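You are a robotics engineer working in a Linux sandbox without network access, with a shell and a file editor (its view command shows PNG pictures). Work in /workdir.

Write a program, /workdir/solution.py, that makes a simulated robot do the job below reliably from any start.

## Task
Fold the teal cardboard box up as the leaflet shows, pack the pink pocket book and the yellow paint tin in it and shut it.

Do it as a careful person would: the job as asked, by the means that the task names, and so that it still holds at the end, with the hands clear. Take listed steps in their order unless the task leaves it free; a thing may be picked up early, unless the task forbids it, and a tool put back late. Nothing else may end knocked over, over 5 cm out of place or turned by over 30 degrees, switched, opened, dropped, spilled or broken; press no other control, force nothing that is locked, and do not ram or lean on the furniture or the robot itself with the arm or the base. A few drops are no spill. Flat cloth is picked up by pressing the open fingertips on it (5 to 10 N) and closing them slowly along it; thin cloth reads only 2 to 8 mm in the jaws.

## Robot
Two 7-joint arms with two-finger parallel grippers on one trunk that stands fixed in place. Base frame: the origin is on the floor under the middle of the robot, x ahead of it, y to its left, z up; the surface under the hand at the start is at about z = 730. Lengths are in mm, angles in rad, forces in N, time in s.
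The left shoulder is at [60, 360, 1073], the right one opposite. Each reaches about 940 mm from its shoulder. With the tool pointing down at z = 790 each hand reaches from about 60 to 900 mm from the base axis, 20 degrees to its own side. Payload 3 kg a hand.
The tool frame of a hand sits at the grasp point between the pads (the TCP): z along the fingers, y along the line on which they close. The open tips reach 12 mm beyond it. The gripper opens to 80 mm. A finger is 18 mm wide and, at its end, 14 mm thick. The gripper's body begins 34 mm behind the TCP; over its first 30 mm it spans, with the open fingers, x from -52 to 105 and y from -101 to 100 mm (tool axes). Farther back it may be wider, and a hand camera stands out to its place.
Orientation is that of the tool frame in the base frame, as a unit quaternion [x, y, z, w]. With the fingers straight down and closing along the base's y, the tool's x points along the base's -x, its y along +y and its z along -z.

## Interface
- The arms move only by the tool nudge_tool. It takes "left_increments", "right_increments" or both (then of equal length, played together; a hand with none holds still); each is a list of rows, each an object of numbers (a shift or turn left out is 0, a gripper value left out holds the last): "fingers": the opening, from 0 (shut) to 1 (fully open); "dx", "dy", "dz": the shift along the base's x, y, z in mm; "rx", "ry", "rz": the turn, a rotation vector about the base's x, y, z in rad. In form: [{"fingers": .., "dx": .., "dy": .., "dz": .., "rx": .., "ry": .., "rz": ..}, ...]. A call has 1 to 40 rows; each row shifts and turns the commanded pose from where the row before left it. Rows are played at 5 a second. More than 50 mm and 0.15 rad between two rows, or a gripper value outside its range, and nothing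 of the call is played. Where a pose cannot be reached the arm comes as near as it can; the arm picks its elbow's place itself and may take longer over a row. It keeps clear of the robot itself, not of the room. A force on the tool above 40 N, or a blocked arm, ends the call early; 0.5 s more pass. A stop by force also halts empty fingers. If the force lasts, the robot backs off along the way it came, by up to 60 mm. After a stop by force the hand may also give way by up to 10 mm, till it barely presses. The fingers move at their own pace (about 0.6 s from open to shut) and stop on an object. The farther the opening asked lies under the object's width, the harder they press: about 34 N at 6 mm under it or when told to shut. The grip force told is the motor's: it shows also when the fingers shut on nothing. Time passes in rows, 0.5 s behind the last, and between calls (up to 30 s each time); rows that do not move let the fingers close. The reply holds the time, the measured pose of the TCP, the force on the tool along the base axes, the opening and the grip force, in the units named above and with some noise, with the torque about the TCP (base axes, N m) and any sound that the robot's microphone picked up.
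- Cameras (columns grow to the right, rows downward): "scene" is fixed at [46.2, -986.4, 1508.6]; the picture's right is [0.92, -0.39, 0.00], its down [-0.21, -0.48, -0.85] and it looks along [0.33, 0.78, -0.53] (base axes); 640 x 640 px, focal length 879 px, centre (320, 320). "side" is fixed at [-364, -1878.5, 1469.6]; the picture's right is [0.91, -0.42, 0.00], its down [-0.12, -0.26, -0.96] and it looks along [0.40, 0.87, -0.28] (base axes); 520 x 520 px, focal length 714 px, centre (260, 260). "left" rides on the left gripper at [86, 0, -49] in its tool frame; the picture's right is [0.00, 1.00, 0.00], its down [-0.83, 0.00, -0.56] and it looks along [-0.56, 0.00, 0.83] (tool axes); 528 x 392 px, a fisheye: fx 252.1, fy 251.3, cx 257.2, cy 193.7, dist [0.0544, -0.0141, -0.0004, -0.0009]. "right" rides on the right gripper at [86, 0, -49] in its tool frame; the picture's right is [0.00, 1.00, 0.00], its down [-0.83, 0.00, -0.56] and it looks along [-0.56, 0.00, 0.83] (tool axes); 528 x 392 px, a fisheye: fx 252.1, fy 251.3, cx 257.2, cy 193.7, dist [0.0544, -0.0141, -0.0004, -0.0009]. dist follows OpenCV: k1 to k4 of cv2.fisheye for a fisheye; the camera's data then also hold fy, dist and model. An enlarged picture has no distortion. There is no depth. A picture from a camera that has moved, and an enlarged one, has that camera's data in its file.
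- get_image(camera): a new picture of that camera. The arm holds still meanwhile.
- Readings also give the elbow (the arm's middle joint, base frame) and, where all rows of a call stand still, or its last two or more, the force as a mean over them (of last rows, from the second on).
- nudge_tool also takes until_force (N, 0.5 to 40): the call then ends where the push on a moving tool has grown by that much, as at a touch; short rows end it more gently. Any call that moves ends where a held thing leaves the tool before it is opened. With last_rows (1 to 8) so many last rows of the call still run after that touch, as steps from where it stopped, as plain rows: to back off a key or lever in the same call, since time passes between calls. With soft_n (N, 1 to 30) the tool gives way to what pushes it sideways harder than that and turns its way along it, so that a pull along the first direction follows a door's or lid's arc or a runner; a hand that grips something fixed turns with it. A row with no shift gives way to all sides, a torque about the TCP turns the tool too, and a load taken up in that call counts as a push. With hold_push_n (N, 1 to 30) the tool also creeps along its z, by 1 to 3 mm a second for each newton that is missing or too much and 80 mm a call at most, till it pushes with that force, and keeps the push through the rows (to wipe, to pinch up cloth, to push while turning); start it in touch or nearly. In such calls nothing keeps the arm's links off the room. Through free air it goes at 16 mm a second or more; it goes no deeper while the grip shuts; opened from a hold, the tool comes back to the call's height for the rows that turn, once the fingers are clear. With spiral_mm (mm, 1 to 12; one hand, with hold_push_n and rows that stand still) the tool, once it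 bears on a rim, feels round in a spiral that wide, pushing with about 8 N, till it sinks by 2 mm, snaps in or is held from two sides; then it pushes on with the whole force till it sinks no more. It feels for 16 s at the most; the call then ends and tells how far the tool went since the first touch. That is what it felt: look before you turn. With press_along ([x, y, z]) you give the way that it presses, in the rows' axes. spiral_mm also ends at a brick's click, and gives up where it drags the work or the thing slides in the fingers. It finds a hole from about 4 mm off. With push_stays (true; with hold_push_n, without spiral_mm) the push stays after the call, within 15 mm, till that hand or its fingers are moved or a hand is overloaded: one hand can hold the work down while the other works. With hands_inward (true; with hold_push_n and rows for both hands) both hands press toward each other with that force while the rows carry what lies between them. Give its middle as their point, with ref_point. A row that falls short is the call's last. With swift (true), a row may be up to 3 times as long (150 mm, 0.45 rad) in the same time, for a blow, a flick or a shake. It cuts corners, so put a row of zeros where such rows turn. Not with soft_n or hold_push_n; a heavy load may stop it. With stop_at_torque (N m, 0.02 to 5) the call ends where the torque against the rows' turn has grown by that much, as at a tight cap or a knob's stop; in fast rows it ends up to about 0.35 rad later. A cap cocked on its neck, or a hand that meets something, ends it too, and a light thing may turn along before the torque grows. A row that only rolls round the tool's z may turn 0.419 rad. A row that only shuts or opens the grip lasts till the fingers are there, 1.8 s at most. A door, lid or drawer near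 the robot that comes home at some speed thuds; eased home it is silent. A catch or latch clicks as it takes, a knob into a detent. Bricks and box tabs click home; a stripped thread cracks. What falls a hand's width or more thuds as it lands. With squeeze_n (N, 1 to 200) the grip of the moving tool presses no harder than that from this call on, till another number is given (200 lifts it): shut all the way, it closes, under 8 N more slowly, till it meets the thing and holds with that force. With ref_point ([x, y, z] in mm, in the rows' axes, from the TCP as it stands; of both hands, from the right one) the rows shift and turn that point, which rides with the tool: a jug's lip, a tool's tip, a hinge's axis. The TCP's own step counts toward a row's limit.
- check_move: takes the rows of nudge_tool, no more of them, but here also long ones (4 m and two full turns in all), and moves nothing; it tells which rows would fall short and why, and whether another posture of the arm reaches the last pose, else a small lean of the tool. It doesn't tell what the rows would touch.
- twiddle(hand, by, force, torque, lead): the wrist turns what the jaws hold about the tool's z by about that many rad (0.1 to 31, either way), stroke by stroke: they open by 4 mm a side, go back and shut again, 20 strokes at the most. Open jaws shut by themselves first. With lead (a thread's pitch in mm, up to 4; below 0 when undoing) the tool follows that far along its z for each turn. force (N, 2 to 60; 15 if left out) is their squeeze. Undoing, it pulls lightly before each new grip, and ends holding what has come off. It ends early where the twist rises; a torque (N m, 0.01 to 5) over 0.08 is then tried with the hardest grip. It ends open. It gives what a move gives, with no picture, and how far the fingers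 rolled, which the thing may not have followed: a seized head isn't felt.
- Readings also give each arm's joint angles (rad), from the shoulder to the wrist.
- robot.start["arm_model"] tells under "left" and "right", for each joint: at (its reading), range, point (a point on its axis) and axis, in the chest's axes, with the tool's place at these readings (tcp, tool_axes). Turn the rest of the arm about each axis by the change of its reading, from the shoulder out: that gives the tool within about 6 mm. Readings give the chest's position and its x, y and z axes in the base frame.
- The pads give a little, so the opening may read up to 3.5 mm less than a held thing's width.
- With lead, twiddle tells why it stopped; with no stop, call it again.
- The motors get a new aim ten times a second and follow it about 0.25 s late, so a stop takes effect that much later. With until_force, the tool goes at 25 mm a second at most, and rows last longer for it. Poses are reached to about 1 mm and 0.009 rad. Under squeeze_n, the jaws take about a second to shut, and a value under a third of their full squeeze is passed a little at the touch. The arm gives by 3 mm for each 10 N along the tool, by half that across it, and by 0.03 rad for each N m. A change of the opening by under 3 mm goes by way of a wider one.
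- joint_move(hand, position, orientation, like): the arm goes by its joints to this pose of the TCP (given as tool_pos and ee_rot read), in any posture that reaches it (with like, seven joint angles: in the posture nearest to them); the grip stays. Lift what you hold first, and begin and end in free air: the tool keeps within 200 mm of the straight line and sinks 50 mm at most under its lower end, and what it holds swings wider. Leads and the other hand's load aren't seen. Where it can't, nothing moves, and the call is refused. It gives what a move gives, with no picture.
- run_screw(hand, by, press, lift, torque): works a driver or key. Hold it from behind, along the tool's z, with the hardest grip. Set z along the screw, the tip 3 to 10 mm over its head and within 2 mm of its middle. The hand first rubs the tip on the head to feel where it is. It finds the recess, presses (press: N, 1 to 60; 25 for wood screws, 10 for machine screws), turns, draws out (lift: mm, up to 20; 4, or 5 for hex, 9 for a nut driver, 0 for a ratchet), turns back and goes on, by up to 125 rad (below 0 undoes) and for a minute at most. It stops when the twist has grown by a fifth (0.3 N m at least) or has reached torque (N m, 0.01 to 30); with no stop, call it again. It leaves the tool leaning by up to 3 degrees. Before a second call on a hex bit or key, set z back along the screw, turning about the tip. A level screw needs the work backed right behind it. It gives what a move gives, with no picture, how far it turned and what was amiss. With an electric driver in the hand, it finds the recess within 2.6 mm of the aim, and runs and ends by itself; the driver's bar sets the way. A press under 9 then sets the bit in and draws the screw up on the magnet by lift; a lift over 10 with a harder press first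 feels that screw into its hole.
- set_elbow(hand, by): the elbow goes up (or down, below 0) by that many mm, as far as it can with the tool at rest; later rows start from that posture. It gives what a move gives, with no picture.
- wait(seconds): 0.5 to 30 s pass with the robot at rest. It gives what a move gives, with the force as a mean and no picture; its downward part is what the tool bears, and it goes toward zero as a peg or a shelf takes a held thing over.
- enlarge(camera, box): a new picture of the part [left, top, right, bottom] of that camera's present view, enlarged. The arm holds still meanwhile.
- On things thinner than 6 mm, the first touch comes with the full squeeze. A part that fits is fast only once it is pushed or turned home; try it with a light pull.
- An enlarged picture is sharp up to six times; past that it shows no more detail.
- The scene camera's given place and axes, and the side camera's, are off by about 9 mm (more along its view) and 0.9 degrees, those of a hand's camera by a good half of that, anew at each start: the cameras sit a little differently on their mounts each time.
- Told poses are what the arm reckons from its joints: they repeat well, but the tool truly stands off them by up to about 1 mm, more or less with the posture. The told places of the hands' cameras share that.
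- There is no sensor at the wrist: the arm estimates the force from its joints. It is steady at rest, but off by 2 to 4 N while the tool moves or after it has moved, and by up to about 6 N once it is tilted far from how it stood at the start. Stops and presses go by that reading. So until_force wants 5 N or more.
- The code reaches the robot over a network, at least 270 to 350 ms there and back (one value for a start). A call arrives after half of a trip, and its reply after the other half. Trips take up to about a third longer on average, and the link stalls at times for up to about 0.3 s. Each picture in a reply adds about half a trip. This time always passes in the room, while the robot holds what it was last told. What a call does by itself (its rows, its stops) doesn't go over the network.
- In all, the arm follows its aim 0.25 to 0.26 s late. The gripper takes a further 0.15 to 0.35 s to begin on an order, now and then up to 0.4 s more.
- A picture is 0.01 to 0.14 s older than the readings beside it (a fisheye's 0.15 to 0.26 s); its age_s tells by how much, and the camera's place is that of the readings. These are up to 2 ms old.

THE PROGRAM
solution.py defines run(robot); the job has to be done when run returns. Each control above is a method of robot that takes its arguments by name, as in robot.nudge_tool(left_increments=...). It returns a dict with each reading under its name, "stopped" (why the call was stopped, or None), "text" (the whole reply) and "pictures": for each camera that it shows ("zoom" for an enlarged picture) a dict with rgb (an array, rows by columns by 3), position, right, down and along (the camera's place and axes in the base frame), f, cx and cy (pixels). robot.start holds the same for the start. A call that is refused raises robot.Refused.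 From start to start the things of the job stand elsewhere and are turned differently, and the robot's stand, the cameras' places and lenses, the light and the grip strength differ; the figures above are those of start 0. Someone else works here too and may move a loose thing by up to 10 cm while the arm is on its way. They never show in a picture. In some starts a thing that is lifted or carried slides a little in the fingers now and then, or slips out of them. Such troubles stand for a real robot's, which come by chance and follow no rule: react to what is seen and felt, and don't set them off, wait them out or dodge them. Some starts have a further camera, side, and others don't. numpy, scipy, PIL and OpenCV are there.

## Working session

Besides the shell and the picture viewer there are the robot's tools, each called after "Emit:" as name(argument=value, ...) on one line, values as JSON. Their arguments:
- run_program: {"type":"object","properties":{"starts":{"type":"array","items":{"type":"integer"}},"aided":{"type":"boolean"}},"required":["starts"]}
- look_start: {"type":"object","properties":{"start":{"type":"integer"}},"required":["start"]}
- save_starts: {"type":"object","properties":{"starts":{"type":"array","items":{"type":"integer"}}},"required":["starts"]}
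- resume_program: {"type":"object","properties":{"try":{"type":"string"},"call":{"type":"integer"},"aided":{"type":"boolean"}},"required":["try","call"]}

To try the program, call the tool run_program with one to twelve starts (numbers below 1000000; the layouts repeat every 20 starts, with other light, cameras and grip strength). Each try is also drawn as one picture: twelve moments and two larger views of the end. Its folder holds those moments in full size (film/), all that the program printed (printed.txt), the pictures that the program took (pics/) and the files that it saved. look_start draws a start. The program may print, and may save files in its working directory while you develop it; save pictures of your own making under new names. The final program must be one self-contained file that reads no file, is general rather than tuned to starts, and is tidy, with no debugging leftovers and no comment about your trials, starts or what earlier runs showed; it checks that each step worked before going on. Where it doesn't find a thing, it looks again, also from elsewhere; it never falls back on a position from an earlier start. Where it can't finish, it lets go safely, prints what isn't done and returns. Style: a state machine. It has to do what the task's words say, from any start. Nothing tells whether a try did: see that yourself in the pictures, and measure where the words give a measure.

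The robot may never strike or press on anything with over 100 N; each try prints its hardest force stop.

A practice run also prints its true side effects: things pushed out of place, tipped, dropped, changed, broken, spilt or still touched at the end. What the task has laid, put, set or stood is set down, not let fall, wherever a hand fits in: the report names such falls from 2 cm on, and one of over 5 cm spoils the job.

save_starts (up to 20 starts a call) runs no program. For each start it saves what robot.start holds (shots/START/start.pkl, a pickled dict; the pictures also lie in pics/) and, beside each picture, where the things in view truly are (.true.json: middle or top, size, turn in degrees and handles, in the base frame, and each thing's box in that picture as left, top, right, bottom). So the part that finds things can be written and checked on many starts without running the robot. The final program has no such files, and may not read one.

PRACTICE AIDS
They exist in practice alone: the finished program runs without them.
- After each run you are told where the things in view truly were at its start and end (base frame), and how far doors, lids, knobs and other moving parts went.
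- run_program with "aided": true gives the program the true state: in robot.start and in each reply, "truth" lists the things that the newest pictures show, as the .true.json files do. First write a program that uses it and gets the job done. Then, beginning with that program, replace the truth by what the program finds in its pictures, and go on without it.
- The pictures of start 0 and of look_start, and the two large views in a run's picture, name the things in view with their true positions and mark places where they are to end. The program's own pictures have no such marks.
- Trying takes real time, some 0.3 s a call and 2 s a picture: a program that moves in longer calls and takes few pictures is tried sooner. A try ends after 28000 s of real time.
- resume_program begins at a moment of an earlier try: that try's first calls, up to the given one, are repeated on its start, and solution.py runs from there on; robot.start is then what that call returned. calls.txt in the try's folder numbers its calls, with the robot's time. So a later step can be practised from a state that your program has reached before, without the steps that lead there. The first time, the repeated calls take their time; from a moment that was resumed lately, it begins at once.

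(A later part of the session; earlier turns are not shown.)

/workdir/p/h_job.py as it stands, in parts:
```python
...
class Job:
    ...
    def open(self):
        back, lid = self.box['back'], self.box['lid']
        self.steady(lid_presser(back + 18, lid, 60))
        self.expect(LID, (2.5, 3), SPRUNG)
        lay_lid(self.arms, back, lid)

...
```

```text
truly, at the end (base frame, mm): teal cardboard box middle [459.0, -53.0, 731.0], turned -1.0 degrees; pink pocket book middle [460.0, -83.0, 743.0], turned 180.0 degrees; teal cardboard box inside top [459.0, -51.0, 733.0], turned -1.0 degrees; teal cardboard box wall top middle [459.0, -126.0, 780.0], turned to 84.5 degrees (shut 90.0, open 0.0); teal cardboard box front wall middle [459.0, -129.0, 756.0], turned to 89.4 degrees (shut 90.0, open 0.0); teal cardboard box inner wall middle [459.0, -122.0, 756.0], turned to 94.6 degrees (shut 90.0, open 0.0); teal cardboard box lid flap middle [459.0, -118.0, 757.0], turned to 85.8 degrees (shut 90.0, open 0.0); teal cardboard box lid middle [459.0, -46.0, 778.0], turned to 93.9 degrees (shut 90.0, open 0.0); teal cardboard box left front ear middle [406.0, -126.0, 756.0], turned to 89.6 degrees (shut 90.0, open 0.0); teal cardboard box right lid wing middle [535.0, -49.0, 759.0], turned to 93.6 degrees (shut 90.0, open 0.0); teal cardboard box right side middle [541.0, -53.0, 756.0], turned to 89.5 degrees (shut 90.0, open 0.0); teal cardboard box back wall middle [460.0, 25.0, 756.0], turned to 87.5 degrees (shut 90.0, open 0.0); teal cardboard box right back ear middle [515.0, 20.0, 756.0], turned to 89.4 degrees (shut 90.0, open 0.0); teal cardboard box left lid wing middle [383.0, -47.0, 759.0], turned to 92.1 degrees (shut 90.0, open 0.0); teal cardboard box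 left side middle [378.0, -52.0, 756.0], turned to 89.5 degrees (shut 90.0, open 0.0); teal cardboard box left back ear middle [405.0, 21.0, 756.0], turned to 89.4 degrees (shut 90.0, open 0.0)
truly, parts that move: teal cardboard box lid flap turns from 90 (shut) to 0 (open) degrees: 0 at the start, 0 to 132 on the way, 85.8 at the end; teal cardboard box right side turns from 90 (shut) to 0 (open) degrees: -0 at the start, -0 to 145 on the way, 89.5 at the end; teal cardboard box back wall turns from 90 (shut) to 0 (open) degrees: -0 at the start, -0.1 to 90.6 on the way, 87.5 at the end; teal cardboard box front wall turns from 90 (shut) to 0 (open) degrees: -0 at the start, -0 to 90.5 on the way, 89.4 at the end; teal cardboard box right back ear turns from 90 (shut) to 0 (open) degrees: 0 at the start, -20.1 to 90.1 on the way, 89.4 at the end; teal cardboard box right front ear turns from 90 (shut) to 0 (open) degrees: -0 at the start, -19.7 to 90.9 on the way, 89.6 at the end; teal cardboard box wall top turns from 90 (shut) to 0 (open) degrees: -0 at the start, -0 to 97.9 on the way, 84.5 at the end; teal cardboard box lid turns from 90 (shut) to 0 (open) degrees: 0 at the start, -0.1 to 93.9 on the way, 93.9 at the end
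The box is folded, packed and shut.

start 5002: the program ran to its end; ended at 1058 s after 417 calls; force stops 0; side effects: none; picture: runs/112_start5002/film.png
truly, at the start (base frame, mm): teal cardboard box middle [547.0, 40.0, 731.0], turned 147.0 degrees; pink pocket book middle [461.0, 437.0, 740.0], turned 124.0 degrees; teal cardboard box inside top [546.0, 39.0, 733.0], turned 147.0 degrees; yellow paint tin middle [500.0, 274.0, 739.0], turned 35.0 degrees; teal cardboard box back wall middle [493.0, -45.0, 731.0], turned to -0.0 degrees (shut 90.0, open 0.0); teal cardboard box lid middle [442.0, -125.0, 731.0], turned to 0.0 degrees (shut 90.0, open 0.0); teal cardboard box right back ear middle [404.0, 13.0, 731.0], turned to 0.0 degrees (shut 90.0, open 0.0); teal cardboard box left back ear middle [582.0, -101.0, 731.0], turned to 0.0 degrees (shut 90.0, open 0.0); teal cardboard box right lid wing middle [360.0, -76.0, 731.0], turned to 0.0 degrees (shut 90.0, open 0.0); teal cardboard box left lid wing middle [520.0, -179.0, 731.0], turned to 0.0 degrees (shut 90.0, open 0.0); teal cardboard box right side middle [458.0, 97.0, 731.0], turned to 0.0 degrees (shut 90.0, open 0.0); teal cardboard box left side middle [636.0, -16.0, 731.0], turned to -0.0 degrees (shut 90.0, open 0.0); teal cardboard box lid flap middle [393.0, -202.0, 731.0], turned to 0.0 degrees (shut 90.0, open 0.0); teal cardboard box front wall middle [601.0, 125.0, 731.0], turned to -0.0 degrees (shut 90.0, open 0.0); teal cardboard box right front ear middle [513.0, 183.0, 731.0], turned to -0.0 degrees (shut 90.0, open 0.0); teal cardboard box left front ear middle [691.0, 70.0, 731.0], turned to -0.0 degrees (shut 90.0, open 0.0)
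truly, at the end (base frame, mm): teal cardboard box middle [490.0, 56.0, 731.0], turned -180.0 degrees; pink pocket book middle [489.0, 84.0, 743.0], turned -180.0 degrees; teal cardboard box inside top [490.0, 54.0, 733.0], turned -180.0 degrees; yellow paint tin middle [490.0, 11.0, 742.0], turned 0.0 degrees; teal cardboard box wall top middle [490.0, 129.0, 780.0], turned to 85.7 degrees (shut 90.0, open 0.0); teal cardboard box front wall middle [490.0, 133.0, 756.0], turned to 89.4 degrees (shut 90.0, open 0.0); teal cardboard box lid flap middle [490.0, 121.0, 757.0], turned to 86.0 degrees (shut 90.0, open 0.0); teal cardboard box inner wall middle [490.0, 126.0, 756.0], turned to 93.4 degrees (shut 90.0, open 0.0); teal cardboard box lid middle [490.0, 49.0, 778.0], turned to 93.7 degrees (shut 90.0, open 0.0); teal cardboard box left front ear middle [542.0, 129.0, 756.0], turned to 89.6 degrees (shut 90.0, open 0.0); teal cardboard box right front ear middle [437.0, 129.0, 756.0], turned to 89.6 degrees (shut 90.0, open 0.0); teal cardboard box left lid wing middle [566.0, 52.0, 760.0], turned to 93.1 degrees (shut 90.0, open 0.0); teal cardboard box right lid wing middle [414.0, 51.0, 760.0], turned to 91.6 degrees (shut 90.0, open 0.0); teal cardboard box left side middle [572.0, 56.0, 756.0], turned to 89.5 degrees (shut 90.0, open 0.0); teal cardboard box back wall middle [490.0, -22.0, 756.0], turned to 87.5 degrees (shut 90.0, open 0.0); teal cardboard box right side middle [408.0, 55.0, 756.0], turned to 89.5 degrees (shut 90.0, open 0.0)
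truly, parts that move: teal cardboard box back wall turns from 90 (shut) to 0 (open) degrees: -0 at the start, -0.1 to 90.5 on the way, 87.5 at the end; teal cardboard box lid turns from 90 (shut) to 0 (open) degrees: 0 at the start, -0.5 to 93.7 on the way, 93.7 at the end; teal cardboard box right back ear turns from 90 (shut) to 0 (open) degrees: 0 at the start, -14.2 to 90.1 on the way, 89.4 at the end; teal cardboard box left back ear turns from 90 (shut) to 0 (open) degrees: 0 at the start, -17.4 to 90.1 on the way, 89.4 at the end; teal cardboard box right lid wing turns from 90 (shut) to 0 (open) degrees: 0 at the start, 0 to 158.5 on the way, 91.6 at the end; teal cardboard box left lid wing turns from 90 (shut) to 0 (open) degrees: 0 at the start, 0 to 157.9 on the way, 93.1 at the end; teal cardboard box right side turns from 90 (shut) to 0 (open) degrees: 0 at the start, 0 to 142.9 on the way, 89.5 at the end; teal cardboard box left side turns from 90 (shut) to 0 (open) degrees: -0 at the start, -0 to 144 on the way, 89.5 at the end
Could not carry the pocket book: it slipped out of the fingers. Looking again.
Could not carry the pocket book: it slipped out of the fingers. Looking again.
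The box is folded, packed and shut.

start 5004: the program ran to its end; ended at 894 s after 361 calls; force stops 0; side effects: none; picture: runs/112_start5004/film.png
truly, at the start (base frame, mm): teal cardboard box middle [544.0, -13.0, 731.0], turned 39.0 degrees; pink pocket book middle [524.0, 367.0, 740.0], turned -94.0 degrees; teal cardboard box inside top [543.0, -12.0, 733.0], turned 39.0 degrees; yellow paint tin middle [712.0, 424.0, 739.0], turned 138.0 degrees; teal cardboard box inner wall middle [642.0, -133.0, 731.0], turned to 0.0 degrees (shut 90.0, open 0.0); teal cardboard box wall top middle [625.0, -112.0, 731.0], turned to -0.0 degrees (shut 90.0, open 0.0); teal cardboard box front wall middle [608.0, -91.0, 731.0], turned to -0.0 degrees (shut 90.0, open 0.0); teal cardboard box right front ear middle [690.0, -25.0, 731.0], turned to -0.0 degrees (shut 90.0, open 0.0); brown sample album middle [729.0, -412.0, 1096.0], turned -90.0 degrees; teal cardboard box left front ear middle [527.0, -160.0, 731.0], turned to -0.0 degrees (shut 90.0, open 0.0); teal cardboard box right side middle [625.0, 54.0, 731.0], turned to -0.0 degrees (shut 90.0, open 0.0); box leaflet middle [848.0, 106.0, 863.0], turned -72.0 degrees; black sample album middle [727.0, -453.0, 1083.0], turned -90.0 degrees; teal cardboard box left side middle [462.0, -81.0, 731.0], turned to 0.0 degrees (shut 90.0, open 0.0); teal cardboard box right lid wing middle [491.0, 201.0, 731.0], turned to 0.0 degrees (shut 90.0, open 0.0); teal cardboard box lid flap middle [361.0, 208.0, 731.0], turned to 0.0 degrees (shut 90.0, open 0.0)
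truly, at the end (base frame, mm): teal cardboard box middle [490.0, -58.0, 731.0], turned 0.0 degrees; pink pocket book middle [493.0, -87.0, 743.0], turned 180.0 degrees; teal cardboard box inside top [490.0, -56.0, 733.0], turned 0.0 degrees; yellow paint tin middle [490.0, -15.0, 742.0], turned 179.0 degrees; teal cardboard box wall top middle [489.0, -131.0, 780.0], turned to 87.3 degrees (shut 90.0, open 0.0); teal cardboard box front wall middle [489.0, -135.0, 756.0], turned to 89.4 degrees (shut 90.0, open 0.0); teal cardboard box inner wall middle [489.0, -128.0, 756.0], turned to 91.9 degrees (shut 90.0, open 0.0); teal cardboard box lid flap middle [489.0, -123.0, 756.0], turned to 85.7 degrees (shut 90.0, open 0.0); teal cardboard box lid middle [490.0, -51.0, 778.0], turned to 94.0 degrees (shut 90.0, open 0.0); teal cardboard box right front ear middle [541.0, -132.0, 756.0], turned to 89.6 degrees (shut 90.0, open 0.0); teal cardboard box left front ear middle [437.0, -131.0, 756.0], turned to 89.6 degrees (shut 90.0, open 0.0); teal cardboard box right lid wing middle [566.0, -54.0, 759.0], turned to 93.4 degrees (shut 90.0, open 0.0); teal cardboard box left lid wing middle [413.0, -53.0, 759.0], turned to 92.0 degrees (shut 90.0, open 0.0); teal cardboard box right side middle [571.0, -59.0, 756.0], turned to 89.5 degrees (shut 90.0, open 0.0); teal cardboard box left side middle [408.0, -57.0, 756.0], turned to 89.5 degrees (shut 90.0, open 0.0); teal cardboard box back wall middle [490.0, 20.0, 756.0], turned to 87.5 degrees (shut 90.0, open 0.0)
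truly, parts that move: teal cardboard box inner wall turns from 90 (shut) to 0 (open) degrees: 0 at the start, -0.7 to 108 on the way, 91.9 at the end; teal cardboard box wall top turns from 90 (shut) to 0 (open) degrees: -0 at the start, -0 to 97.2 on the way, 87.3 at the end; teal cardboard box front wall turns from 90 (shut) to 0 (open) degrees: -0 at the start, -0 to 90.5 on the way, 89.4 at the end; teal cardboard box right front ear turns from 90 (shut) to 0 (open) degrees: -0 at the start, -17.2 to 90.4 on the way, 89.6 at the end; teal cardboard box left front ear turns from 90 (shut) to 0 (open) degrees: -0 at the start, -12.4 to 90.4 on the way, 89.6 at the end; teal cardboard box right side turns from 90 (shut) to 0 (open) degrees: -0 at the start, -0 to 144 on the way, 89.5 at the end; teal cardboard box left side turns from 90 (shut) to 0 (open) degrees: 0 at the start, 0 to 142.1 on the way, 89.5 at the end; teal cardboard box right lid wing turns from 90 (shut) to 0 (open) degrees: 0 at the start, 0 to 158.5 on the way, 93.4 at the end
The box is folded, packed and shut.

start 5005: the program ran to its end; ended at 973 s after 382 calls; force stops 0; side effects: none; picture: runs/112_start5005/film.png
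truly, at the start (base frame, mm): teal cardboard box middle [523.0, -18.0, 731.0], turned 24.0 degrees; pink pocket book middle [474.0, 348.0, 740.0], turned -152.0 degrees; teal cardboard box inside top [522.0, -16.0, 733.0], turned 24.0 degrees; yellow paint tin middle [503.0, 467.0, 739.0], turned -58.0 degrees; teal cardboard box left side middle [426.0, -60.0, 731.0], turned to -0.0 degrees (shut 90.0, open 0.0); teal cardboard box left front ear middle [468.0, -154.0, 731.0], turned to -0.0 degrees (shut 90.0, open 0.0); teal cardboard box front wall middle [564.0, -110.0, 731.0], turned to -0.0 degrees (shut 90.0, open 0.0); teal cardboard box wall top middle [575.0, -135.0, 731.0], turned to -0.0 degrees (shut 90.0, open 0.0); teal cardboard box left back ear middle [386.0, 32.0, 731.0], turned to 0.0 degrees (shut 90.0, open 0.0); teal cardboard box back wall middle [483.0, 75.0, 731.0], turned to -0.0 degrees (shut 90.0, open 0.0); teal cardboard box inner wall middle [585.0, -160.0, 731.0], turned to 0.0 degrees (shut 90.0, open 0.0); teal cardboard box right side middle [620.0, 25.0, 731.0], turned to -0.0 degrees (shut 90.0, open 0.0); teal cardboard box right front ear middle [661.0, -69.0, 731.0], turned to -0.0 degrees (shut 90.0, open 0.0); teal cardboard box right back ear middle [579.0, 116.0, 731.0], turned to 0.0 degrees (shut 90.0, open 0.0); teal cardboard box lid flap middle [408.0, 245.0, 731.0], turned to 0.0 degrees (shut 90.0, open 0.0); teal cardboard box left lid wing middle [356.0, 127.0, 731.0], turned to 0.0 degrees (shut 90.0, open 0.0)
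truly, at the end (base frame, mm): teal cardboard box middle [460.0, -53.0, 731.0], turned 0.0 degrees; pink pocket book middle [460.0, -83.0, 743.0], turned -180.0 degrees; teal cardboard box inside top [460.0, -52.0, 733.0], turned 0.0 degrees; yellow paint tin middle [462.0, -10.0, 742.0], turned 0.0 degrees; teal cardboard box wall top middle [460.0, -127.0, 780.0], turned to 85.4 degrees (shut 90.0, open 0.0); teal cardboard box right front ear middle [512.0, -127.0, 756.0], turned to 89.6 degrees (shut 90.0, open 0.0); teal cardboard box front wall middle [460.0, -130.0, 756.0], turned to 89.4 degrees (shut 90.0, open 0.0); teal cardboard box inner wall middle [460.0, -123.0, 756.0], turned to 93.7 degrees (shut 90.0, open 0.0); teal cardboard box lid flap middle [460.0, -119.0, 755.0], turned to 86.0 degrees (shut 90.0, open 0.0); teal cardboard box lid middle [460.0, -47.0, 777.0], turned to 93.9 degrees (shut 90.0, open 0.0); teal cardboard box left front ear middle [407.0, -127.0, 756.0], turned to 89.6 degrees (shut 90.0, open 0.0); teal cardboard box right lid wing middle [536.0, -49.0, 759.0], turned to 93.5 degrees (shut 90.0, open 0.0); teal cardboard box right side middle [542.0, -53.0, 756.0], turned to 89.5 degrees (shut 90.0, open 0.0); teal cardboard box back wall middle [460.0, 24.0, 756.0], turned to 88.0 degrees (shut 90.0, open 0.0); teal cardboard box right back ear middle [515.0, 20.0, 756.0], turned to 89.4 degrees (shut 90.0, open 0.0); teal cardboard box left lid wing middle [383.0, -49.0, 759.0], turned to 91.7 degrees (shut 90.0, open 0.0)
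truly, parts that move: teal cardboard box left side turns from 90 (shut) to 0 (open) degrees: -0 at the start, -0 to 143.4 on the way, 89.5 at the end; teal cardboard box left front ear turns from 90 (shut) to 0 (open) degrees: -0 at the start, -15 to 90.5 on the way, 89.6 at the end; teal cardboard box front wall turns from 90 (shut) to 0 (open) degrees: -0 at the start, -0 to 90.5 on the way, 89.4 at the end; teal cardboard box wall top turns from 90 (shut) to 0 (open) degrees: -0 at the start, -0 to 98.1 on the way, 85.4 at the end; teal cardboard box left back ear turns from 90 (shut) to 0 (open) degrees: 0 at the start, -15.9 to 90.1 on the way, 89.4 at the end; teal cardboard box back wall turns from 90 (shut) to 0 (open) degrees: -0 at the start, -0.2 to 90.6 on the way, 88 at the end; teal cardboard box inner wall turns from 90 (shut) to 0 (open) degrees: 0 at the start, -0.4 to 110.4 on the way, 93.7 at the end; teal cardboard box right side turns from 90 (shut) to 0 (open) degrees: -0 at the start, -0 to 144.2 on the way, 89.5 at the end
The box is folded, packed and shut.

start 5007: the program ran to its end; ended at 866 s after 346 calls; force stops 1, the hardest at 40 N; side effects: none; picture: runs/112_start5007/film.png
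truly, at the start (base frame, mm): teal cardboard box middle [417.0, -25.0, 731.0], turned -1.0 degrees; pink pocket book middle [344.0, 416.0, 740.0], turned -120.0 degrees; teal cardboard box inside top [417.0, -23.0, 733.0], turned -1.0 degrees; yellow paint tin middle [488.0, 416.0, 739.0], turned 17.0 degrees; teal cardboard box right side middle [523.0, -27.0, 731.0], turned to -0.0 degrees (shut 90.0, open 0.0); teal cardboard box right front ear middle [521.0, -129.0, 731.0], turned to -0.0 degrees (shut 90.0, open 0.0); teal cardboard box front wall middle [416.0, -126.0, 731.0], turned to -0.0 degrees (shut 90.0, open 0.0); teal cardboard box wall top middle [415.0, -153.0, 731.0], turned to -0.0 degrees (shut 90.0, open 0.0); teal cardboard box lid flap middle [422.0, 262.0, 731.0], turned to 0.0 degrees (shut 90.0, open 0.0); teal cardboard box inner wall middle [415.0, -180.0, 731.0], turned to 0.0 degrees (shut 90.0, open 0.0); teal cardboard box right back ear middle [524.0, 74.0, 731.0], turned to 0.0 degrees (shut 90.0, open 0.0); teal cardboard box back wall middle [419.0, 76.0, 731.0], turned to -0.0 degrees (shut 90.0, open 0.0); teal cardboard box left side middle [312.0, -23.0, 731.0], turned to -0.0 degrees (shut 90.0, open 0.0); teal cardboard box left front ear middle [310.0, -126.0, 731.0], turned to -0.0 degrees (shut 90.0, open 0.0); teal cardboard box lid middle [420.0, 171.0, 731.0], turned to 0.0 degrees (shut 90.0, open 0.0); teal cardboard box right lid wing middle [516.0, 173.0, 731.0], turned to 0.0 degrees (shut 90.0, open 0.0)
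truly, at the end (base frame, mm): teal cardboard box middle [413.0, -54.0, 731.0], turned 1.0 degrees; pink pocket book middle [416.0, -84.0, 743.0], turned -179.0 degrees; teal cardboard box inside top [413.0, -52.0, 733.0], turned 1.0 degrees; teal cardboard box wall top middle [414.0, -128.0, 780.0], turned to 88.4 degrees (shut 90.0, open 0.0); teal cardboard box right front ear middle [466.0, -127.0, 756.0], turned to 89.6 degrees (shut 90.0, open 0.0); teal cardboard box front wall middle [414.0, -131.0, 756.0], turned to 89.4 degrees (shut 90.0, open 0.0); teal cardboard box inner wall middle [414.0, -124.0, 756.0], turned to 90.8 degrees (shut 90.0, open 0.0); teal cardboard box lid flap middle [414.0, -119.0, 755.0], turned to 85.9 degrees (shut 90.0, open 0.0); teal cardboard box lid middle [413.0, -47.0, 777.0], turned to 93.9 degrees (shut 90.0, open 0.0); teal cardboard box right lid wing middle [489.0, -49.0, 759.0], turned to 93.9 degrees (shut 90.0, open 0.0); teal cardboard box right side middle [495.0, -53.0, 756.0], turned to 89.5 degrees (shut 90.0, open 0.0); teal cardboard box left front ear middle [361.0, -128.0, 756.0], turned to 89.6 degrees (shut 90.0, open 0.0); teal cardboard box right back ear middle [467.0, 20.0, 756.0], turned to 89.4 degrees (shut 90.0, open 0.0); teal cardboard box back wall middle [412.0, 23.0, 756.0], turned to 88.0 degrees (shut 90.0, open 0.0); teal cardboard box left lid wing middle [336.0, -51.0, 759.0], turned to 91.4 degrees (shut 90.0, open 0.0); teal cardboard box left side middle [331.0, -55.0, 756.0], turned to 89.5 degrees (shut 90.0, open 0.0)
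truly, parts that move: teal cardboard box right side turns from 90 (shut) to 0 (open) degrees: -0 at the start, -0 to 144.7 on the way, 89.5 at the end; teal cardboard box right front ear turns from 90 (shut) to 0 (open) degrees: -0 at the start, -18.9 to 91 on the way, 89.6 at the end; teal cardboard box front wall turns from 90 (shut) to 0 (open) degrees: -0 at the start, -0 to 90.5 on the way, 89.4 at the end; teal cardboard box wall top turns from 90 (shut) to 0 (open) degrees: -0 at the start, -0 to 97.8 on the way, 88.4 at the end; teal cardboard box lid flap turns from 90 (shut) to 0 (open) degrees: 0 at the start, 0 to 132.7 on the way, 85.9 at the end; teal cardboard box inner wall turns from 90 (shut) to 0 (open) degrees: 0 at the start, -0.8 to 102.2 on the way, 90.8 at the end; teal cardboard box right back ear turns from 90 (shut) to 0 (open) degrees: 0 at the start, -19.3 to 90.1 on the way, 89.4 at the end; teal cardboard box back wall turns from 90 (shut) to 0 (open) degrees: -0 at the start, -0.2 to 90.6 on the way, 88 at the end
The box is folded, packed and shut.

start 5010: the program ran to its end; ended at 920 s after 368 calls; force stops 0; side effects: none; picture: runs/112_start5010/film.png
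truly, at the start (base frame, mm): teal cardboard box middle [473.0, 3.0, 731.0], turned 16.0 degrees; pink pocket book middle [328.0, 425.0, 740.0], turned -173.0 degrees; teal cardboard box inside top [472.0, 5.0, 733.0], turned 16.0 degrees; yellow paint tin middle [672.0, 416.0, 739.0], turned 107.0 degrees; box leaflet middle [731.0, 35.0, 863.0], turned -94.0 degrees; teal cardboard box lid flap middle [391.0, 279.0, 731.0], turned to 0.0 degrees (shut 90.0, open 0.0); teal cardboard box right front ear middle [603.0, -65.0, 731.0], turned to -0.0 degrees (shut 90.0, open 0.0); teal cardboard box right side middle [574.0, 33.0, 731.0], turned to -0.0 degrees (shut 90.0, open 0.0); teal cardboard box lid middle [417.0, 191.0, 731.0], turned to 0.0 degrees (shut 90.0, open 0.0); teal cardboard box right lid wing middle [508.0, 221.0, 731.0], turned to 0.0 degrees (shut 90.0, open 0.0); teal cardboard box right back ear middle [546.0, 129.0, 731.0], turned to 0.0 degrees (shut 90.0, open 0.0); teal cardboard box front wall middle [501.0, -93.0, 731.0], turned to -0.0 degrees (shut 90.0, open 0.0); teal cardboard box wall top middle [509.0, -120.0, 731.0], turned to -0.0 degrees (shut 90.0, open 0.0); teal cardboard box left lid wing middle [325.0, 167.0, 731.0], turned to 0.0 degrees (shut 90.0, open 0.0); teal cardboard box inner wall middle [517.0, -146.0, 731.0], turned to 0.0 degrees (shut 90.0, open 0.0); teal cardboard box back wall middle [444.0, 100.0, 731.0], turned to -0.0 degrees (shut 90.0, open 0.0)
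truly, at the end (base frame, mm): teal cardboard box middle [401.0, -52.0, 731.0], turned -1.0 degrees; pink pocket book middle [404.0, -79.0, 743.0], turned 179.0 degrees; teal cardboard box inside top [401.0, -50.0, 733.0], turned -1.0 degrees; yellow paint tin middle [401.0, -6.0, 742.0], turned 179.0 degrees; teal cardboard box wall top middle [399.0, -126.0, 780.0], turned to 86.4 degrees (shut 90.0, open 0.0); teal cardboard box right front ear middle [452.0, -127.0, 756.0], turned to 89.6 degrees (shut 90.0, open 0.0); teal cardboard box front wall middle [399.0, -129.0, 756.0], turned to 89.4 degrees (shut 90.0, open 0.0); teal cardboard box inner wall middle [400.0, -122.0, 756.0], turned to 92.7 degrees (shut 90.0, open 0.0); teal cardboard box right lid wing middle [477.0, -49.0, 759.0], turned to 94.6 degrees (shut 90.0, open 0.0); teal cardboard box lid flap middle [400.0, -117.0, 756.0], turned to 86.0 degrees (shut 90.0, open 0.0); teal cardboard box right side middle [483.0, -54.0, 756.0], turned to 89.5 degrees (shut 90.0, open 0.0); teal cardboard box lid middle [401.0, -45.0, 777.0], turned to 93.8 degrees (shut 90.0, open 0.0); teal cardboard box right back ear middle [457.0, 20.0, 756.0], turned to 89.4 degrees (shut 90.0, open 0.0); teal cardboard box left front ear middle [347.0, -124.0, 756.0], turned to 89.6 degrees (shut 90.0, open 0.0); teal cardboard box back wall middle [403.0, 25.0, 756.0], turned to 87.8 degrees (shut 90.0, open 0.0); teal cardboard box left back ear middle [348.0, 23.0, 756.0], turned to 89.4 degrees (shut 90.0, open 0.0)
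truly, parts that move: teal cardboard box lid flap turns from 90 (shut) to 0 (open) degrees: 0 at the start, 0 to 130.5 on the way, 86 at the end; teal cardboard box right front ear turns from 90 (shut) to 0 (open) degrees: -0 at the start, -19.4 to 90.6 on the way, 89.6 at the end; teal cardboard box right side turns from 90 (shut) to 0 (open) degrees: -0 at the start, -0 to 144.9 on the way, 89.5 at the end; teal cardboard box lid turns from 90 (shut) to 0 (open) degrees: 0 at the start, -0.6 to 93.8 on the way, 93.8 at the end; teal cardboard box right lid wing turns from 90 (shut) to 0 (open) degrees: 0 at the start, 0 to 160.4 on the way, 94.6 at the end; teal cardboard box right back ear turns from 90 (shut) to 0 (open) degrees: 0 at the start, -19.8 to 90.1 on the way, 89.4 at the end; teal cardboard box front wall turns from 90 (shut) to 0 (open) degrees: -0 at the start, -0 to 90.5 on the way, 89.4 at the end; teal cardboard box wall top turns from 90 (shut) to 0 (open) degrees: -0 at the start, -0 to 97.8 on the way, 86.4 at the end
The box is folded, packed and shut.

start 5012: the program ran to its end; ended at 1049 s after 411 calls; force stops 0; side effects: none; picture: runs/112_start5012/film.png
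truly, at the start (base frame, mm): teal cardboard box middle [368.0, -9.0, 731.0], turned -19.0 degrees; pink pocket book middle [385.0, 350.0, 740.0], turned 110.0 degrees; teal cardboard box inside top [369.0, -8.0, 733.0], turned -19.0 degrees; yellow paint tin middle [609.0, 325.0, 739.0], turned -107.0 degrees; box leaflet middle [667.0, -14.0, 863.0], turned -95.0 degrees; teal cardboard box lid flap middle [463.0, 262.0, 731.0], turned to 0.0 degrees (shut 90.0, open 0.0); teal cardboard box right back ear middle [501.0, 51.0, 731.0], turned to 0.0 degrees (shut 90.0, open 0.0); teal cardboard box left lid wing middle [344.0, 210.0, 731.0], turned to 0.0 degrees (shut 90.0, open 0.0); teal cardboard box right side middle [468.0, -44.0, 731.0], turned to -0.0 degrees (shut 90.0, open 0.0); teal cardboard box lid middle [433.0, 176.0, 731.0], turned to 0.0 degrees (shut 90.0, open 0.0); teal cardboard box right lid wing middle [524.0, 148.0, 731.0], turned to 0.0 degrees (shut 90.0, open 0.0); teal cardboard box back wall middle [402.0, 86.0, 731.0], turned to -0.0 degrees (shut 90.0, open 0.0); teal cardboard box right front ear middle [434.0, -141.0, 731.0], turned to -0.0 degrees (shut 90.0, open 0.0); teal cardboard box front wall middle [335.0, -104.0, 731.0], turned to -0.0 degrees (shut 90.0, open 0.0); teal cardboard box left back ear middle [302.0, 120.0, 731.0], turned to 0.0 degrees (shut 90.0, open 0.0); brown sample album middle [629.0, -412.0, 1096.0], turned -90.0 degrees
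truly, at the end (base frame, mm): teal cardboard box middle [360.0, -58.0, 731.0], turned 0.0 degrees; pink pocket book middle [358.0, -85.0, 743.0], turned 180.0 degrees; teal cardboard box inside top [360.0, -56.0, 733.0], turned 0.0 degrees; yellow paint tin middle [360.0, -12.0, 742.0], turned -179.0 degrees; teal cardboard box right front ear middle [413.0, -131.0, 756.0], turned to 89.6 degrees (shut 90.0, open 0.0); teal cardboard box wall top middle [360.0, -131.0, 780.0], turned to 87.0 degrees (shut 90.0, open 0.0); teal cardboard box right lid wing middle [436.0, -54.0, 760.0], turned to 93.8 degrees (shut 90.0, open 0.0); teal cardboard box right side middle [442.0, -58.0, 756.0], turned to 89.5 degrees (shut 90.0, open 0.0); teal cardboard box front wall middle [360.0, -135.0, 756.0], turned to 89.4 degrees (shut 90.0, open 0.0); teal cardboard box lid flap middle [360.0, -123.0, 757.0], turned to 86.0 degrees (shut 90.0, open 0.0); teal cardboard box inner wall middle [360.0, -127.0, 756.0], turned to 92.1 degrees (shut 90.0, open 0.0); teal cardboard box lid middle [360.0, -51.0, 778.0], turned to 93.7 degrees (shut 90.0, open 0.0); teal cardboard box right back ear middle [415.0, 16.0, 756.0], turned to 89.4 degrees (shut 90.0, open 0.0); box leaflet middle [667.0, -14.0, 863.0], turned -95.0 degrees; teal cardboard box back wall middle [361.0, 20.0, 756.0], turned to 87.5 degrees (shut 90.0, open 0.0); teal cardboard box left front ear middle [308.0, -131.0, 756.0], turned to 89.6 degrees (shut 90.0, open 0.0)
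truly, parts that move: teal cardboard box lid flap turns from 90 (shut) to 0 (open) degrees: 0 at the start, 0 to 133 on the way, 86 at the end; teal cardboard box right back ear turns from 90 (shut) to 0 (open) degrees: 0 at the start, -18.3 to 90.3 on the way, 89.4 at the end; teal cardboard box left lid wing turns from 90 (shut) to 0 (open) degrees: 0 at the start, 0 to 159.3 on the way, 91.8 at the end; teal cardboard box right side turns from 90 (shut) to 0 (open) degrees: -0 at the start, -0 to 144.3 on the way, 89.5 at the end; teal cardboard box lid turns from 90 (shut) to 0 (open) degrees: 0 at the start, -0.3 to 93.7 on the way, 93.7 at the end; teal cardboard box right lid wing turns from 90 (shut) to 0 (open) degrees: 0 at the start, 0 to 158.9 on the way, 93.8 at the end; teal cardboard box back wall turns from 90 (shut) to 0 (open) degrees: -0 at the start, -0.1 to 90.5 on the way, 87.5 at the end; teal cardboard box right front ear turns from 90 (shut) to 0 (open) degrees: -0 at the start, -17.9 to 90.7 on the way, 89.6 at the end
The box is folded, packed and shut.

start 5014: the program ran to its end; ended at 1100 s after 434 calls; force stops 1, the hardest at 40 N; side effects: none; picture: runs/112_start5014/film.png
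truly, at the start (base frame, mm): teal cardboard box middle [379.0, -26.0, 731.0], turned 4.0 degrees; pink pocket book middle [283.0, 337.0, 740.0], turned 177.0 degrees; teal cardboard box inside top [379.0, -24.0, 733.0], turned 4.0 degrees; yellow paint tin middle [506.0, 461.0, 739.0], turned 80.0 degrees; box leaflet middle [657.0, 141.0, 863.0], turned -76.0 degrees; teal cardboard box right side middle [485.0, -19.0, 731.0], turned to -0.0 degrees (shut 90.0, open 0.0); teal cardboard box right front ear middle [491.0, -121.0, 731.0], turned to -0.0 degrees (shut 90.0, open 0.0); teal cardboard box right back ear middle [478.0, 81.0, 731.0], turned to 0.0 degrees (shut 90.0, open 0.0); teal cardboard box lid flap middle [361.0, 261.0, 731.0], turned to 0.0 degrees (shut 90.0, open 0.0); teal cardboard box right lid wing middle [462.0, 179.0, 731.0], turned to 0.0 degrees (shut 90.0, open 0.0); teal cardboard box front wall middle [386.0, -126.0, 731.0], turned to -0.0 degrees (shut 90.0, open 0.0); brown sample album middle [579.0, -412.0, 1096.0], turned -90.0 degrees; teal cardboard box back wall middle [373.0, 75.0, 731.0], turned to -0.0 degrees (shut 90.0, open 0.0); teal cardboard box wall top middle [387.0, -153.0, 731.0], turned to -0.0 degrees (shut 90.0, open 0.0); teal cardboard box lid middle [367.0, 170.0, 731.0], turned to 0.0 degrees (shut 90.0, open 0.0); teal cardboard box inner wall middle [389.0, -180.0, 731.0], turned to 0.0 degrees (shut 90.0, open 0.0)
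truly, at the end (base frame, mm): teal cardboard box middle [353.0, -60.0, 731.0], turned -2.0 degrees; pink pocket book middle [352.0, -86.0, 743.0], turned 179.0 degrees; teal cardboard box inside top [353.0, -58.0, 733.0], turned -2.0 degrees; yellow paint tin middle [356.0, -14.0, 742.0], turned -2.0 degrees; teal cardboard box right front ear middle [403.0, -135.0, 756.0], turned to 89.6 degrees (shut 90.0, open 0.0); box leaflet middle [657.0, 141.0, 863.0], turned -76.0 degrees; teal cardboard box right lid wing middle [428.0, -58.0, 760.0], turned to 94.0 degrees (shut 90.0, open 0.0); teal cardboard box right side middle [434.0, -62.0, 756.0], turned to 89.5 degrees (shut 90.0, open 0.0); teal cardboard box wall top middle [350.0, -133.0, 780.0], turned to 86.8 degrees (shut 90.0, open 0.0); teal cardboard box lid flap middle [350.0, -125.0, 758.0], turned to 86.4 degrees (shut 90.0, open 0.0); teal cardboard box inner wall middle [350.0, -129.0, 756.0], turned to 92.3 degrees (shut 90.0, open 0.0); teal cardboard box front wall middle [350.0, -136.0, 756.0], turned to 89.4 degrees (shut 90.0, open 0.0); teal cardboard box lid middle [353.0, -53.0, 779.0], turned to 93.2 degrees (shut 90.0, open 0.0); teal cardboard box right back ear middle [410.0, 12.0, 756.0], turned to 89.4 degrees (shut 90.0, open 0.0); teal cardboard box back wall middle [355.0, 18.0, 756.0], turned to 87.4 degrees (shut 90.0, open 0.0); teal cardboard box left front ear middle [298.0, -131.0, 756.0], turned to 89.6 degrees (shut 90.0, open 0.0)
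truly, parts that move: teal cardboard box right side turns from 90 (shut) to 0 (open) degrees: -0 at the start, -0 to 145 on the way, 89.5 at the end; teal cardboard box right front ear turns from 90 (shut) to 0 (open) degrees: -0 at the start, -19.7 to 92.3 on the way, 89.6 at the end; teal cardboard box right back ear turns from 90 (shut) to 0 (open) degrees: 0 at the start, -20 to 90.1 on the way, 89.4 at the end; teal cardboard box lid flap turns from 90 (shut) to 0 (open) degrees: 0 at the start, 0 to 132.5 on the way, 86.4 at the end; teal cardboard box right lid wing turns from 90 (shut) to 0 (open) degrees: 0 at the start, 0 to 159.1 on the way, 94 at the end; teal cardboard box front wall turns from 90 (shut) to 0 (open) degrees: -0 at the start, -0.1 to 90.6 on the way, 89.4 at the end; teal cardboard box back wall turns from 90 (shut) to 0 (open) degrees: -0 at the start, -0.1 to 90.6 on the way, 87.4 at the end; teal cardboard box wall top turns from 90 (shut) to 0 (open) degrees: -0 at the start, -0 to 98.2 on the way, 86.8 at the end
Could not carry the pocket book: it slipped out of the fingers. Looking again.
The box is folded, packed and shut.
```

```bash
cd /workdir && cat > pk.py <<'E'
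import sys,glob
from PIL import Image,ImageDraw
ds=sys.argv[1:];im=Image.new('RGB',(352*len(ds),261*2))
for i,d in enumerate(ds):
    fs=sorted(glob.glob('runs/%s/pics/*.png'%d))
    for j,f in enumerate((fs[-5],fs[-2])):
        im.paste(Image.open(f).resize((352,261)),(352*i,261*j))
    ImageDraw.Draw(im).text((352*i+120,4),d,fill='white')
im.save('/tmp/v1.png')
E
python3 pk.py 112_start5001 112_start5007 106_start4011 106_start4003 106_start4006
```

```text
(no output)
```

View /tmp/v1.png

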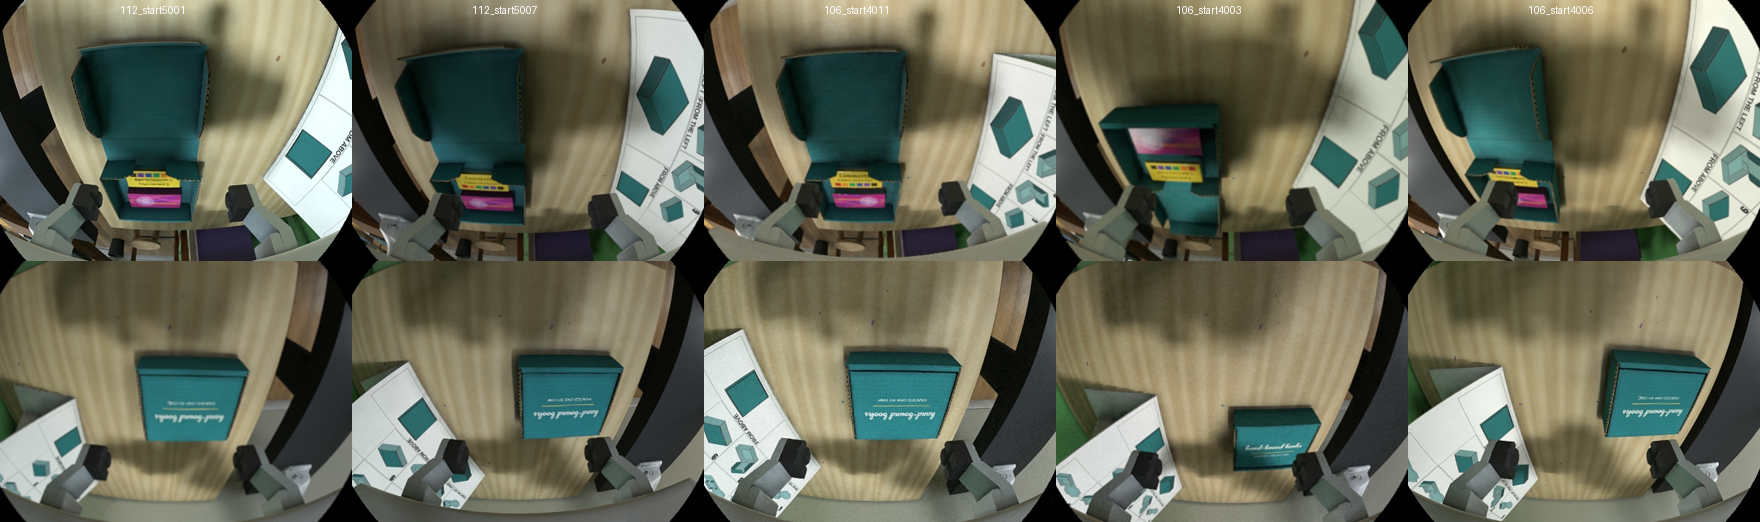

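Emit:
run_program(starts=[5000,5003,5006,5008,5009,5011,5015,5016,5017,5019])

```text
start 5000: the program ran to its end; ended at 943 s after 371 calls; force stops 0; side effects: none; picture: runs/113_start5000/film.png
truly, at the start (base frame, mm): teal cardboard box middle [433.0, -8.0, 731.0], turned -170.0 degrees; pink pocket book middle [385.0, 450.0, 740.0], turned -47.0 degrees; teal cardboard box inside top [433.0, -9.0, 733.0], turned -170.0 degrees; yellow paint tin middle [508.0, 322.0, 739.0], turned 170.0 degrees; box leaflet middle [696.0, 101.0, 863.0], turned -89.0 degrees; teal cardboard box left side middle [537.0, 11.0, 731.0], turned to -0.0 degrees (shut 90.0, open 0.0); teal cardboard box left front ear middle [519.0, 112.0, 731.0], turned to -0.0 degrees (shut 90.0, open 0.0); teal cardboard box left back ear middle [554.0, -88.0, 731.0], turned to 0.0 degrees (shut 90.0, open 0.0); teal cardboard box front wall middle [416.0, 92.0, 731.0], turned to -0.0 degrees (shut 90.0, open 0.0); teal cardboard box wall top middle [411.0, 119.0, 731.0], turned to -0.0 degrees (shut 90.0, open 0.0); teal cardboard box back wall middle [451.0, -107.0, 731.0], turned to -0.0 degrees (shut 90.0, open 0.0); teal cardboard box inner wall middle [406.0, 145.0, 731.0], turned to 0.0 degrees (shut 90.0, open 0.0); teal cardboard box left lid wing middle [562.0, -187.0, 731.0], turned to 0.0 degrees (shut 90.0, open 0.0); teal cardboard box right side middle [329.0, -26.0, 731.0], turned to 0.0 degrees (shut 90.0, open 0.0); teal cardboard box right front ear middle [311.0, 75.0, 731.0], turned to -0.0 degrees (shut 90.0, open 0.0); teal cardboard box lid middle [467.0, -201.0, 731.0], turned to 0.0 degrees (shut 90.0, open 0.0)
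truly, at the end (base frame, mm): teal cardboard box middle [372.0, 56.0, 731.0], turned -179.0 degrees; pink pocket book middle [371.0, 84.0, 743.0], turned 1.0 degrees; teal cardboard box inside top [372.0, 54.0, 733.0], turned -179.0 degrees; yellow paint tin middle [372.0, 12.0, 742.0], turned -180.0 degrees; teal cardboard box left front ear middle [424.0, 130.0, 756.0], turned to 89.6 degrees (shut 90.0, open 0.0); teal cardboard box wall top middle [371.0, 129.0, 780.0], turned to 87.9 degrees (shut 90.0, open 0.0); teal cardboard box left side middle [454.0, 57.0, 756.0], turned to 89.5 degrees (shut 90.0, open 0.0); teal cardboard box left lid wing middle [448.0, 52.0, 759.0], turned to 94.4 degrees (shut 90.0, open 0.0); teal cardboard box front wall middle [371.0, 133.0, 756.0], turned to 89.4 degrees (shut 90.0, open 0.0); teal cardboard box inner wall middle [371.0, 126.0, 756.0], turned to 91.2 degrees (shut 90.0, open 0.0); teal cardboard box lid flap middle [371.0, 121.0, 756.0], turned to 85.7 degrees (shut 90.0, open 0.0); teal cardboard box lid middle [372.0, 49.0, 778.0], turned to 94.0 degrees (shut 90.0, open 0.0); teal cardboard box left back ear middle [428.0, -17.0, 756.0], turned to 89.4 degrees (shut 90.0, open 0.0); box leaflet middle [696.0, 101.0, 863.0], turned -89.0 degrees; teal cardboard box back wall middle [373.0, -22.0, 756.0], turned to 87.5 degrees (shut 90.0, open 0.0); teal cardboard box right front ear middle [319.0, 129.0, 756.0], turned to 89.6 degrees (shut 90.0, open 0.0)
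truly, parts that move: teal cardboard box left side turns from 90 (shut) to 0 (open) degrees: -0 at the start, -0 to 144.1 on the way, 89.5 at the end; teal cardboard box left front ear turns from 90 (shut) to 0 (open) degrees: -0 at the start, -17.4 to 90.7 on the way, 89.6 at the end; teal cardboard box left back ear turns from 90 (shut) to 0 (open) degrees: 0 at the start, -17.8 to 90.1 on the way, 89.4 at the end; teal cardboard box front wall turns from 90 (shut) to 0 (open) degrees: -0 at the start, -0 to 90.5 on the way, 89.4 at the end; teal cardboard box wall top turns from 90 (shut) to 0 (open) degrees: -0 at the start, -0 to 97.9 on the way, 87.9 at the end; teal cardboard box back wall turns from 90 (shut) to 0 (open) degrees: -0 at the start, -0.3 to 90.6 on the way, 87.5 at the end; teal cardboard box inner wall turns from 90 (shut) to 0 (open) degrees: 0 at the start, -0.9 to 108.7 on the way, 91.2 at the end; teal cardboard box left lid wing turns from 90 (shut) to 0 (open) degrees: 0 at the start, 0 to 160 on the way, 94.4 at the end
The box is folded, packed and shut.

start 5003: the program ran to its end; ended at 929 s after 368 calls; force stops 1, the hardest at 40 N; side effects: none; picture: runs/113_start5003/film.png
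truly, at the start (base frame, mm): teal cardboard box middle [469.0, 57.0, 731.0], turned -166.0 degrees; pink pocket book middle [351.0, 377.0, 740.0], turned 121.0 degrees; teal cardboard box inside top [470.0, 56.0, 733.0], turned -166.0 degrees; yellow paint tin middle [537.0, 371.0, 739.0], turned 111.0 degrees; box leaflet middle [742.0, 148.0, 863.0], turned -94.0 degrees; teal cardboard box left back ear middle [596.0, -15.0, 731.0], turned to 0.0 degrees (shut 90.0, open 0.0); teal cardboard box left side middle [572.0, 82.0, 731.0], turned to -0.0 degrees (shut 90.0, open 0.0); teal cardboard box back wall middle [493.0, -41.0, 731.0], turned to -0.0 degrees (shut 90.0, open 0.0); teal cardboard box left lid wing middle [609.0, -114.0, 731.0], turned to 0.0 degrees (shut 90.0, open 0.0); teal cardboard box left front ear middle [548.0, 182.0, 731.0], turned to -0.0 degrees (shut 90.0, open 0.0); teal cardboard box lid middle [516.0, -133.0, 731.0], turned to 0.0 degrees (shut 90.0, open 0.0); teal cardboard box front wall middle [446.0, 155.0, 731.0], turned to -0.0 degrees (shut 90.0, open 0.0); teal cardboard box right back ear middle [391.0, -65.0, 731.0], turned to 0.0 degrees (shut 90.0, open 0.0); teal cardboard box wall top middle [439.0, 182.0, 731.0], turned to -0.0 degrees (shut 90.0, open 0.0); teal cardboard box right side middle [367.0, 32.0, 731.0], turned to -0.0 degrees (shut 90.0, open 0.0); teal cardboard box lid flap middle [537.0, -222.0, 731.0], turned to 0.0 degrees (shut 90.0, open 0.0)
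truly, at the end (base frame, mm): teal cardboard box middle [400.0, 55.0, 731.0], turned -180.0 degrees; pink pocket book middle [401.0, 86.0, 743.0], turned -180.0 degrees; teal cardboard box inside top [400.0, 53.0, 733.0], turned -180.0 degrees; yellow paint tin middle [402.0, 13.0, 742.0], turned -179.0 degrees; teal cardboard box wall top middle [400.0, 128.0, 780.0], turned to 88.7 degrees (shut 90.0, open 0.0); teal cardboard box left front ear middle [453.0, 128.0, 756.0], turned to 89.6 degrees (shut 90.0, open 0.0); teal cardboard box front wall middle [400.0, 132.0, 756.0], turned to 89.4 degrees (shut 90.0, open 0.0); teal cardboard box inner wall middle [400.0, 125.0, 756.0], turned to 90.4 degrees (shut 90.0, open 0.0); teal cardboard box lid flap middle [400.0, 120.0, 756.0], turned to 85.8 degrees (shut 90.0, open 0.0); teal cardboard box left lid wing middle [476.0, 51.0, 759.0], turned to 93.4 degrees (shut 90.0, open 0.0); teal cardboard box left side middle [482.0, 55.0, 756.0], turned to 89.5 degrees (shut 90.0, open 0.0); teal cardboard box lid middle [400.0, 48.0, 777.0], turned to 94.0 degrees (shut 90.0, open 0.0); teal cardboard box left back ear middle [455.0, -18.0, 756.0], turned to 89.4 degrees (shut 90.0, open 0.0); teal cardboard box right front ear middle [348.0, 128.0, 756.0], turned to 89.6 degrees (shut 90.0, open 0.0); teal cardboard box back wall middle [401.0, -23.0, 756.0], turned to 87.7 degrees (shut 90.0, open 0.0); teal cardboard box right lid wing middle [324.0, 50.0, 759.0], turned to 91.5 degrees (shut 90.0, open 0.0)
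truly, parts that move: teal cardboard box left back ear turns from 90 (shut) to 0 (open) degrees: 0 at the start, -18 to 90.1 on the way, 89.4 at the end; teal cardboard box left side turns from 90 (shut) to 0 (open) degrees: -0 at the start, -0 to 144.2 on the way, 89.5 at the end; teal cardboard box back wall turns from 90 (shut) to 0 (open) degrees: -0 at the start, -0.6 to 90.6 on the way, 87.7 at the end; teal cardboard box left lid wing turns from 90 (shut) to 0 (open) degrees: 0 at the start, 0 to 158.2 on the way, 93.4 at the end; teal cardboard box left front ear turns from 90 (shut) to 0 (open) degrees: -0 at the start, -17.6 to 92.3 on the way, 89.6 at the end; teal cardboard box lid turns from 90 (shut) to 0 (open) degrees: 0 at the start, -0.5 to 94 on the way, 94 at the end; teal cardboard box front wall turns from 90 (shut) to 0 (open) degrees: -0 at the start, -0.1 to 90.6 on the way, 89.4 at the end; teal cardboard box right back ear turns from 90 (shut) to 0 (open) degrees: 0 at the start, -11.6 to 90.1 on the way, 89.4 at the end
The box is folded, packed and shut.

start 5006: the program ran to its end; ended at 971 s after 388 calls; force stops 0; side effects: none; picture: runs/113_start5006/film.png
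truly, at the start (base frame, mm): teal cardboard box middle [429.0, -12.0, 731.0], turned 5.0 degrees; pink pocket book middle [390.0, 406.0, 740.0], turned 140.0 degrees; teal cardboard box inside top [429.0, -11.0, 733.0], turned 5.0 degrees; yellow paint tin middle [521.0, 395.0, 739.0], turned -83.0 degrees; teal cardboard box lid flap middle [404.0, 274.0, 731.0], turned to 0.0 degrees (shut 90.0, open 0.0); teal cardboard box front wall middle [438.0, -113.0, 731.0], turned to -0.0 degrees (shut 90.0, open 0.0); teal cardboard box right front ear middle [543.0, -105.0, 731.0], turned to -0.0 degrees (shut 90.0, open 0.0); teal cardboard box right side middle [534.0, -3.0, 731.0], turned to -0.0 degrees (shut 90.0, open 0.0); teal cardboard box wall top middle [440.0, -140.0, 731.0], turned to -0.0 degrees (shut 90.0, open 0.0); teal cardboard box inner wall middle [443.0, -167.0, 731.0], turned to 0.0 degrees (shut 90.0, open 0.0); teal cardboard box lid middle [412.0, 183.0, 731.0], turned to 0.0 degrees (shut 90.0, open 0.0); teal cardboard box right lid wing middle [506.0, 195.0, 731.0], turned to 0.0 degrees (shut 90.0, open 0.0); teal cardboard box left front ear middle [333.0, -124.0, 731.0], turned to -0.0 degrees (shut 90.0, open 0.0); teal cardboard box left side middle [324.0, -22.0, 731.0], turned to -0.0 degrees (shut 90.0, open 0.0); teal cardboard box back wall middle [420.0, 88.0, 731.0], turned to -0.0 degrees (shut 90.0, open 0.0); teal cardboard box right back ear middle [525.0, 97.0, 731.0], turned to 0.0 degrees (shut 90.0, open 0.0)
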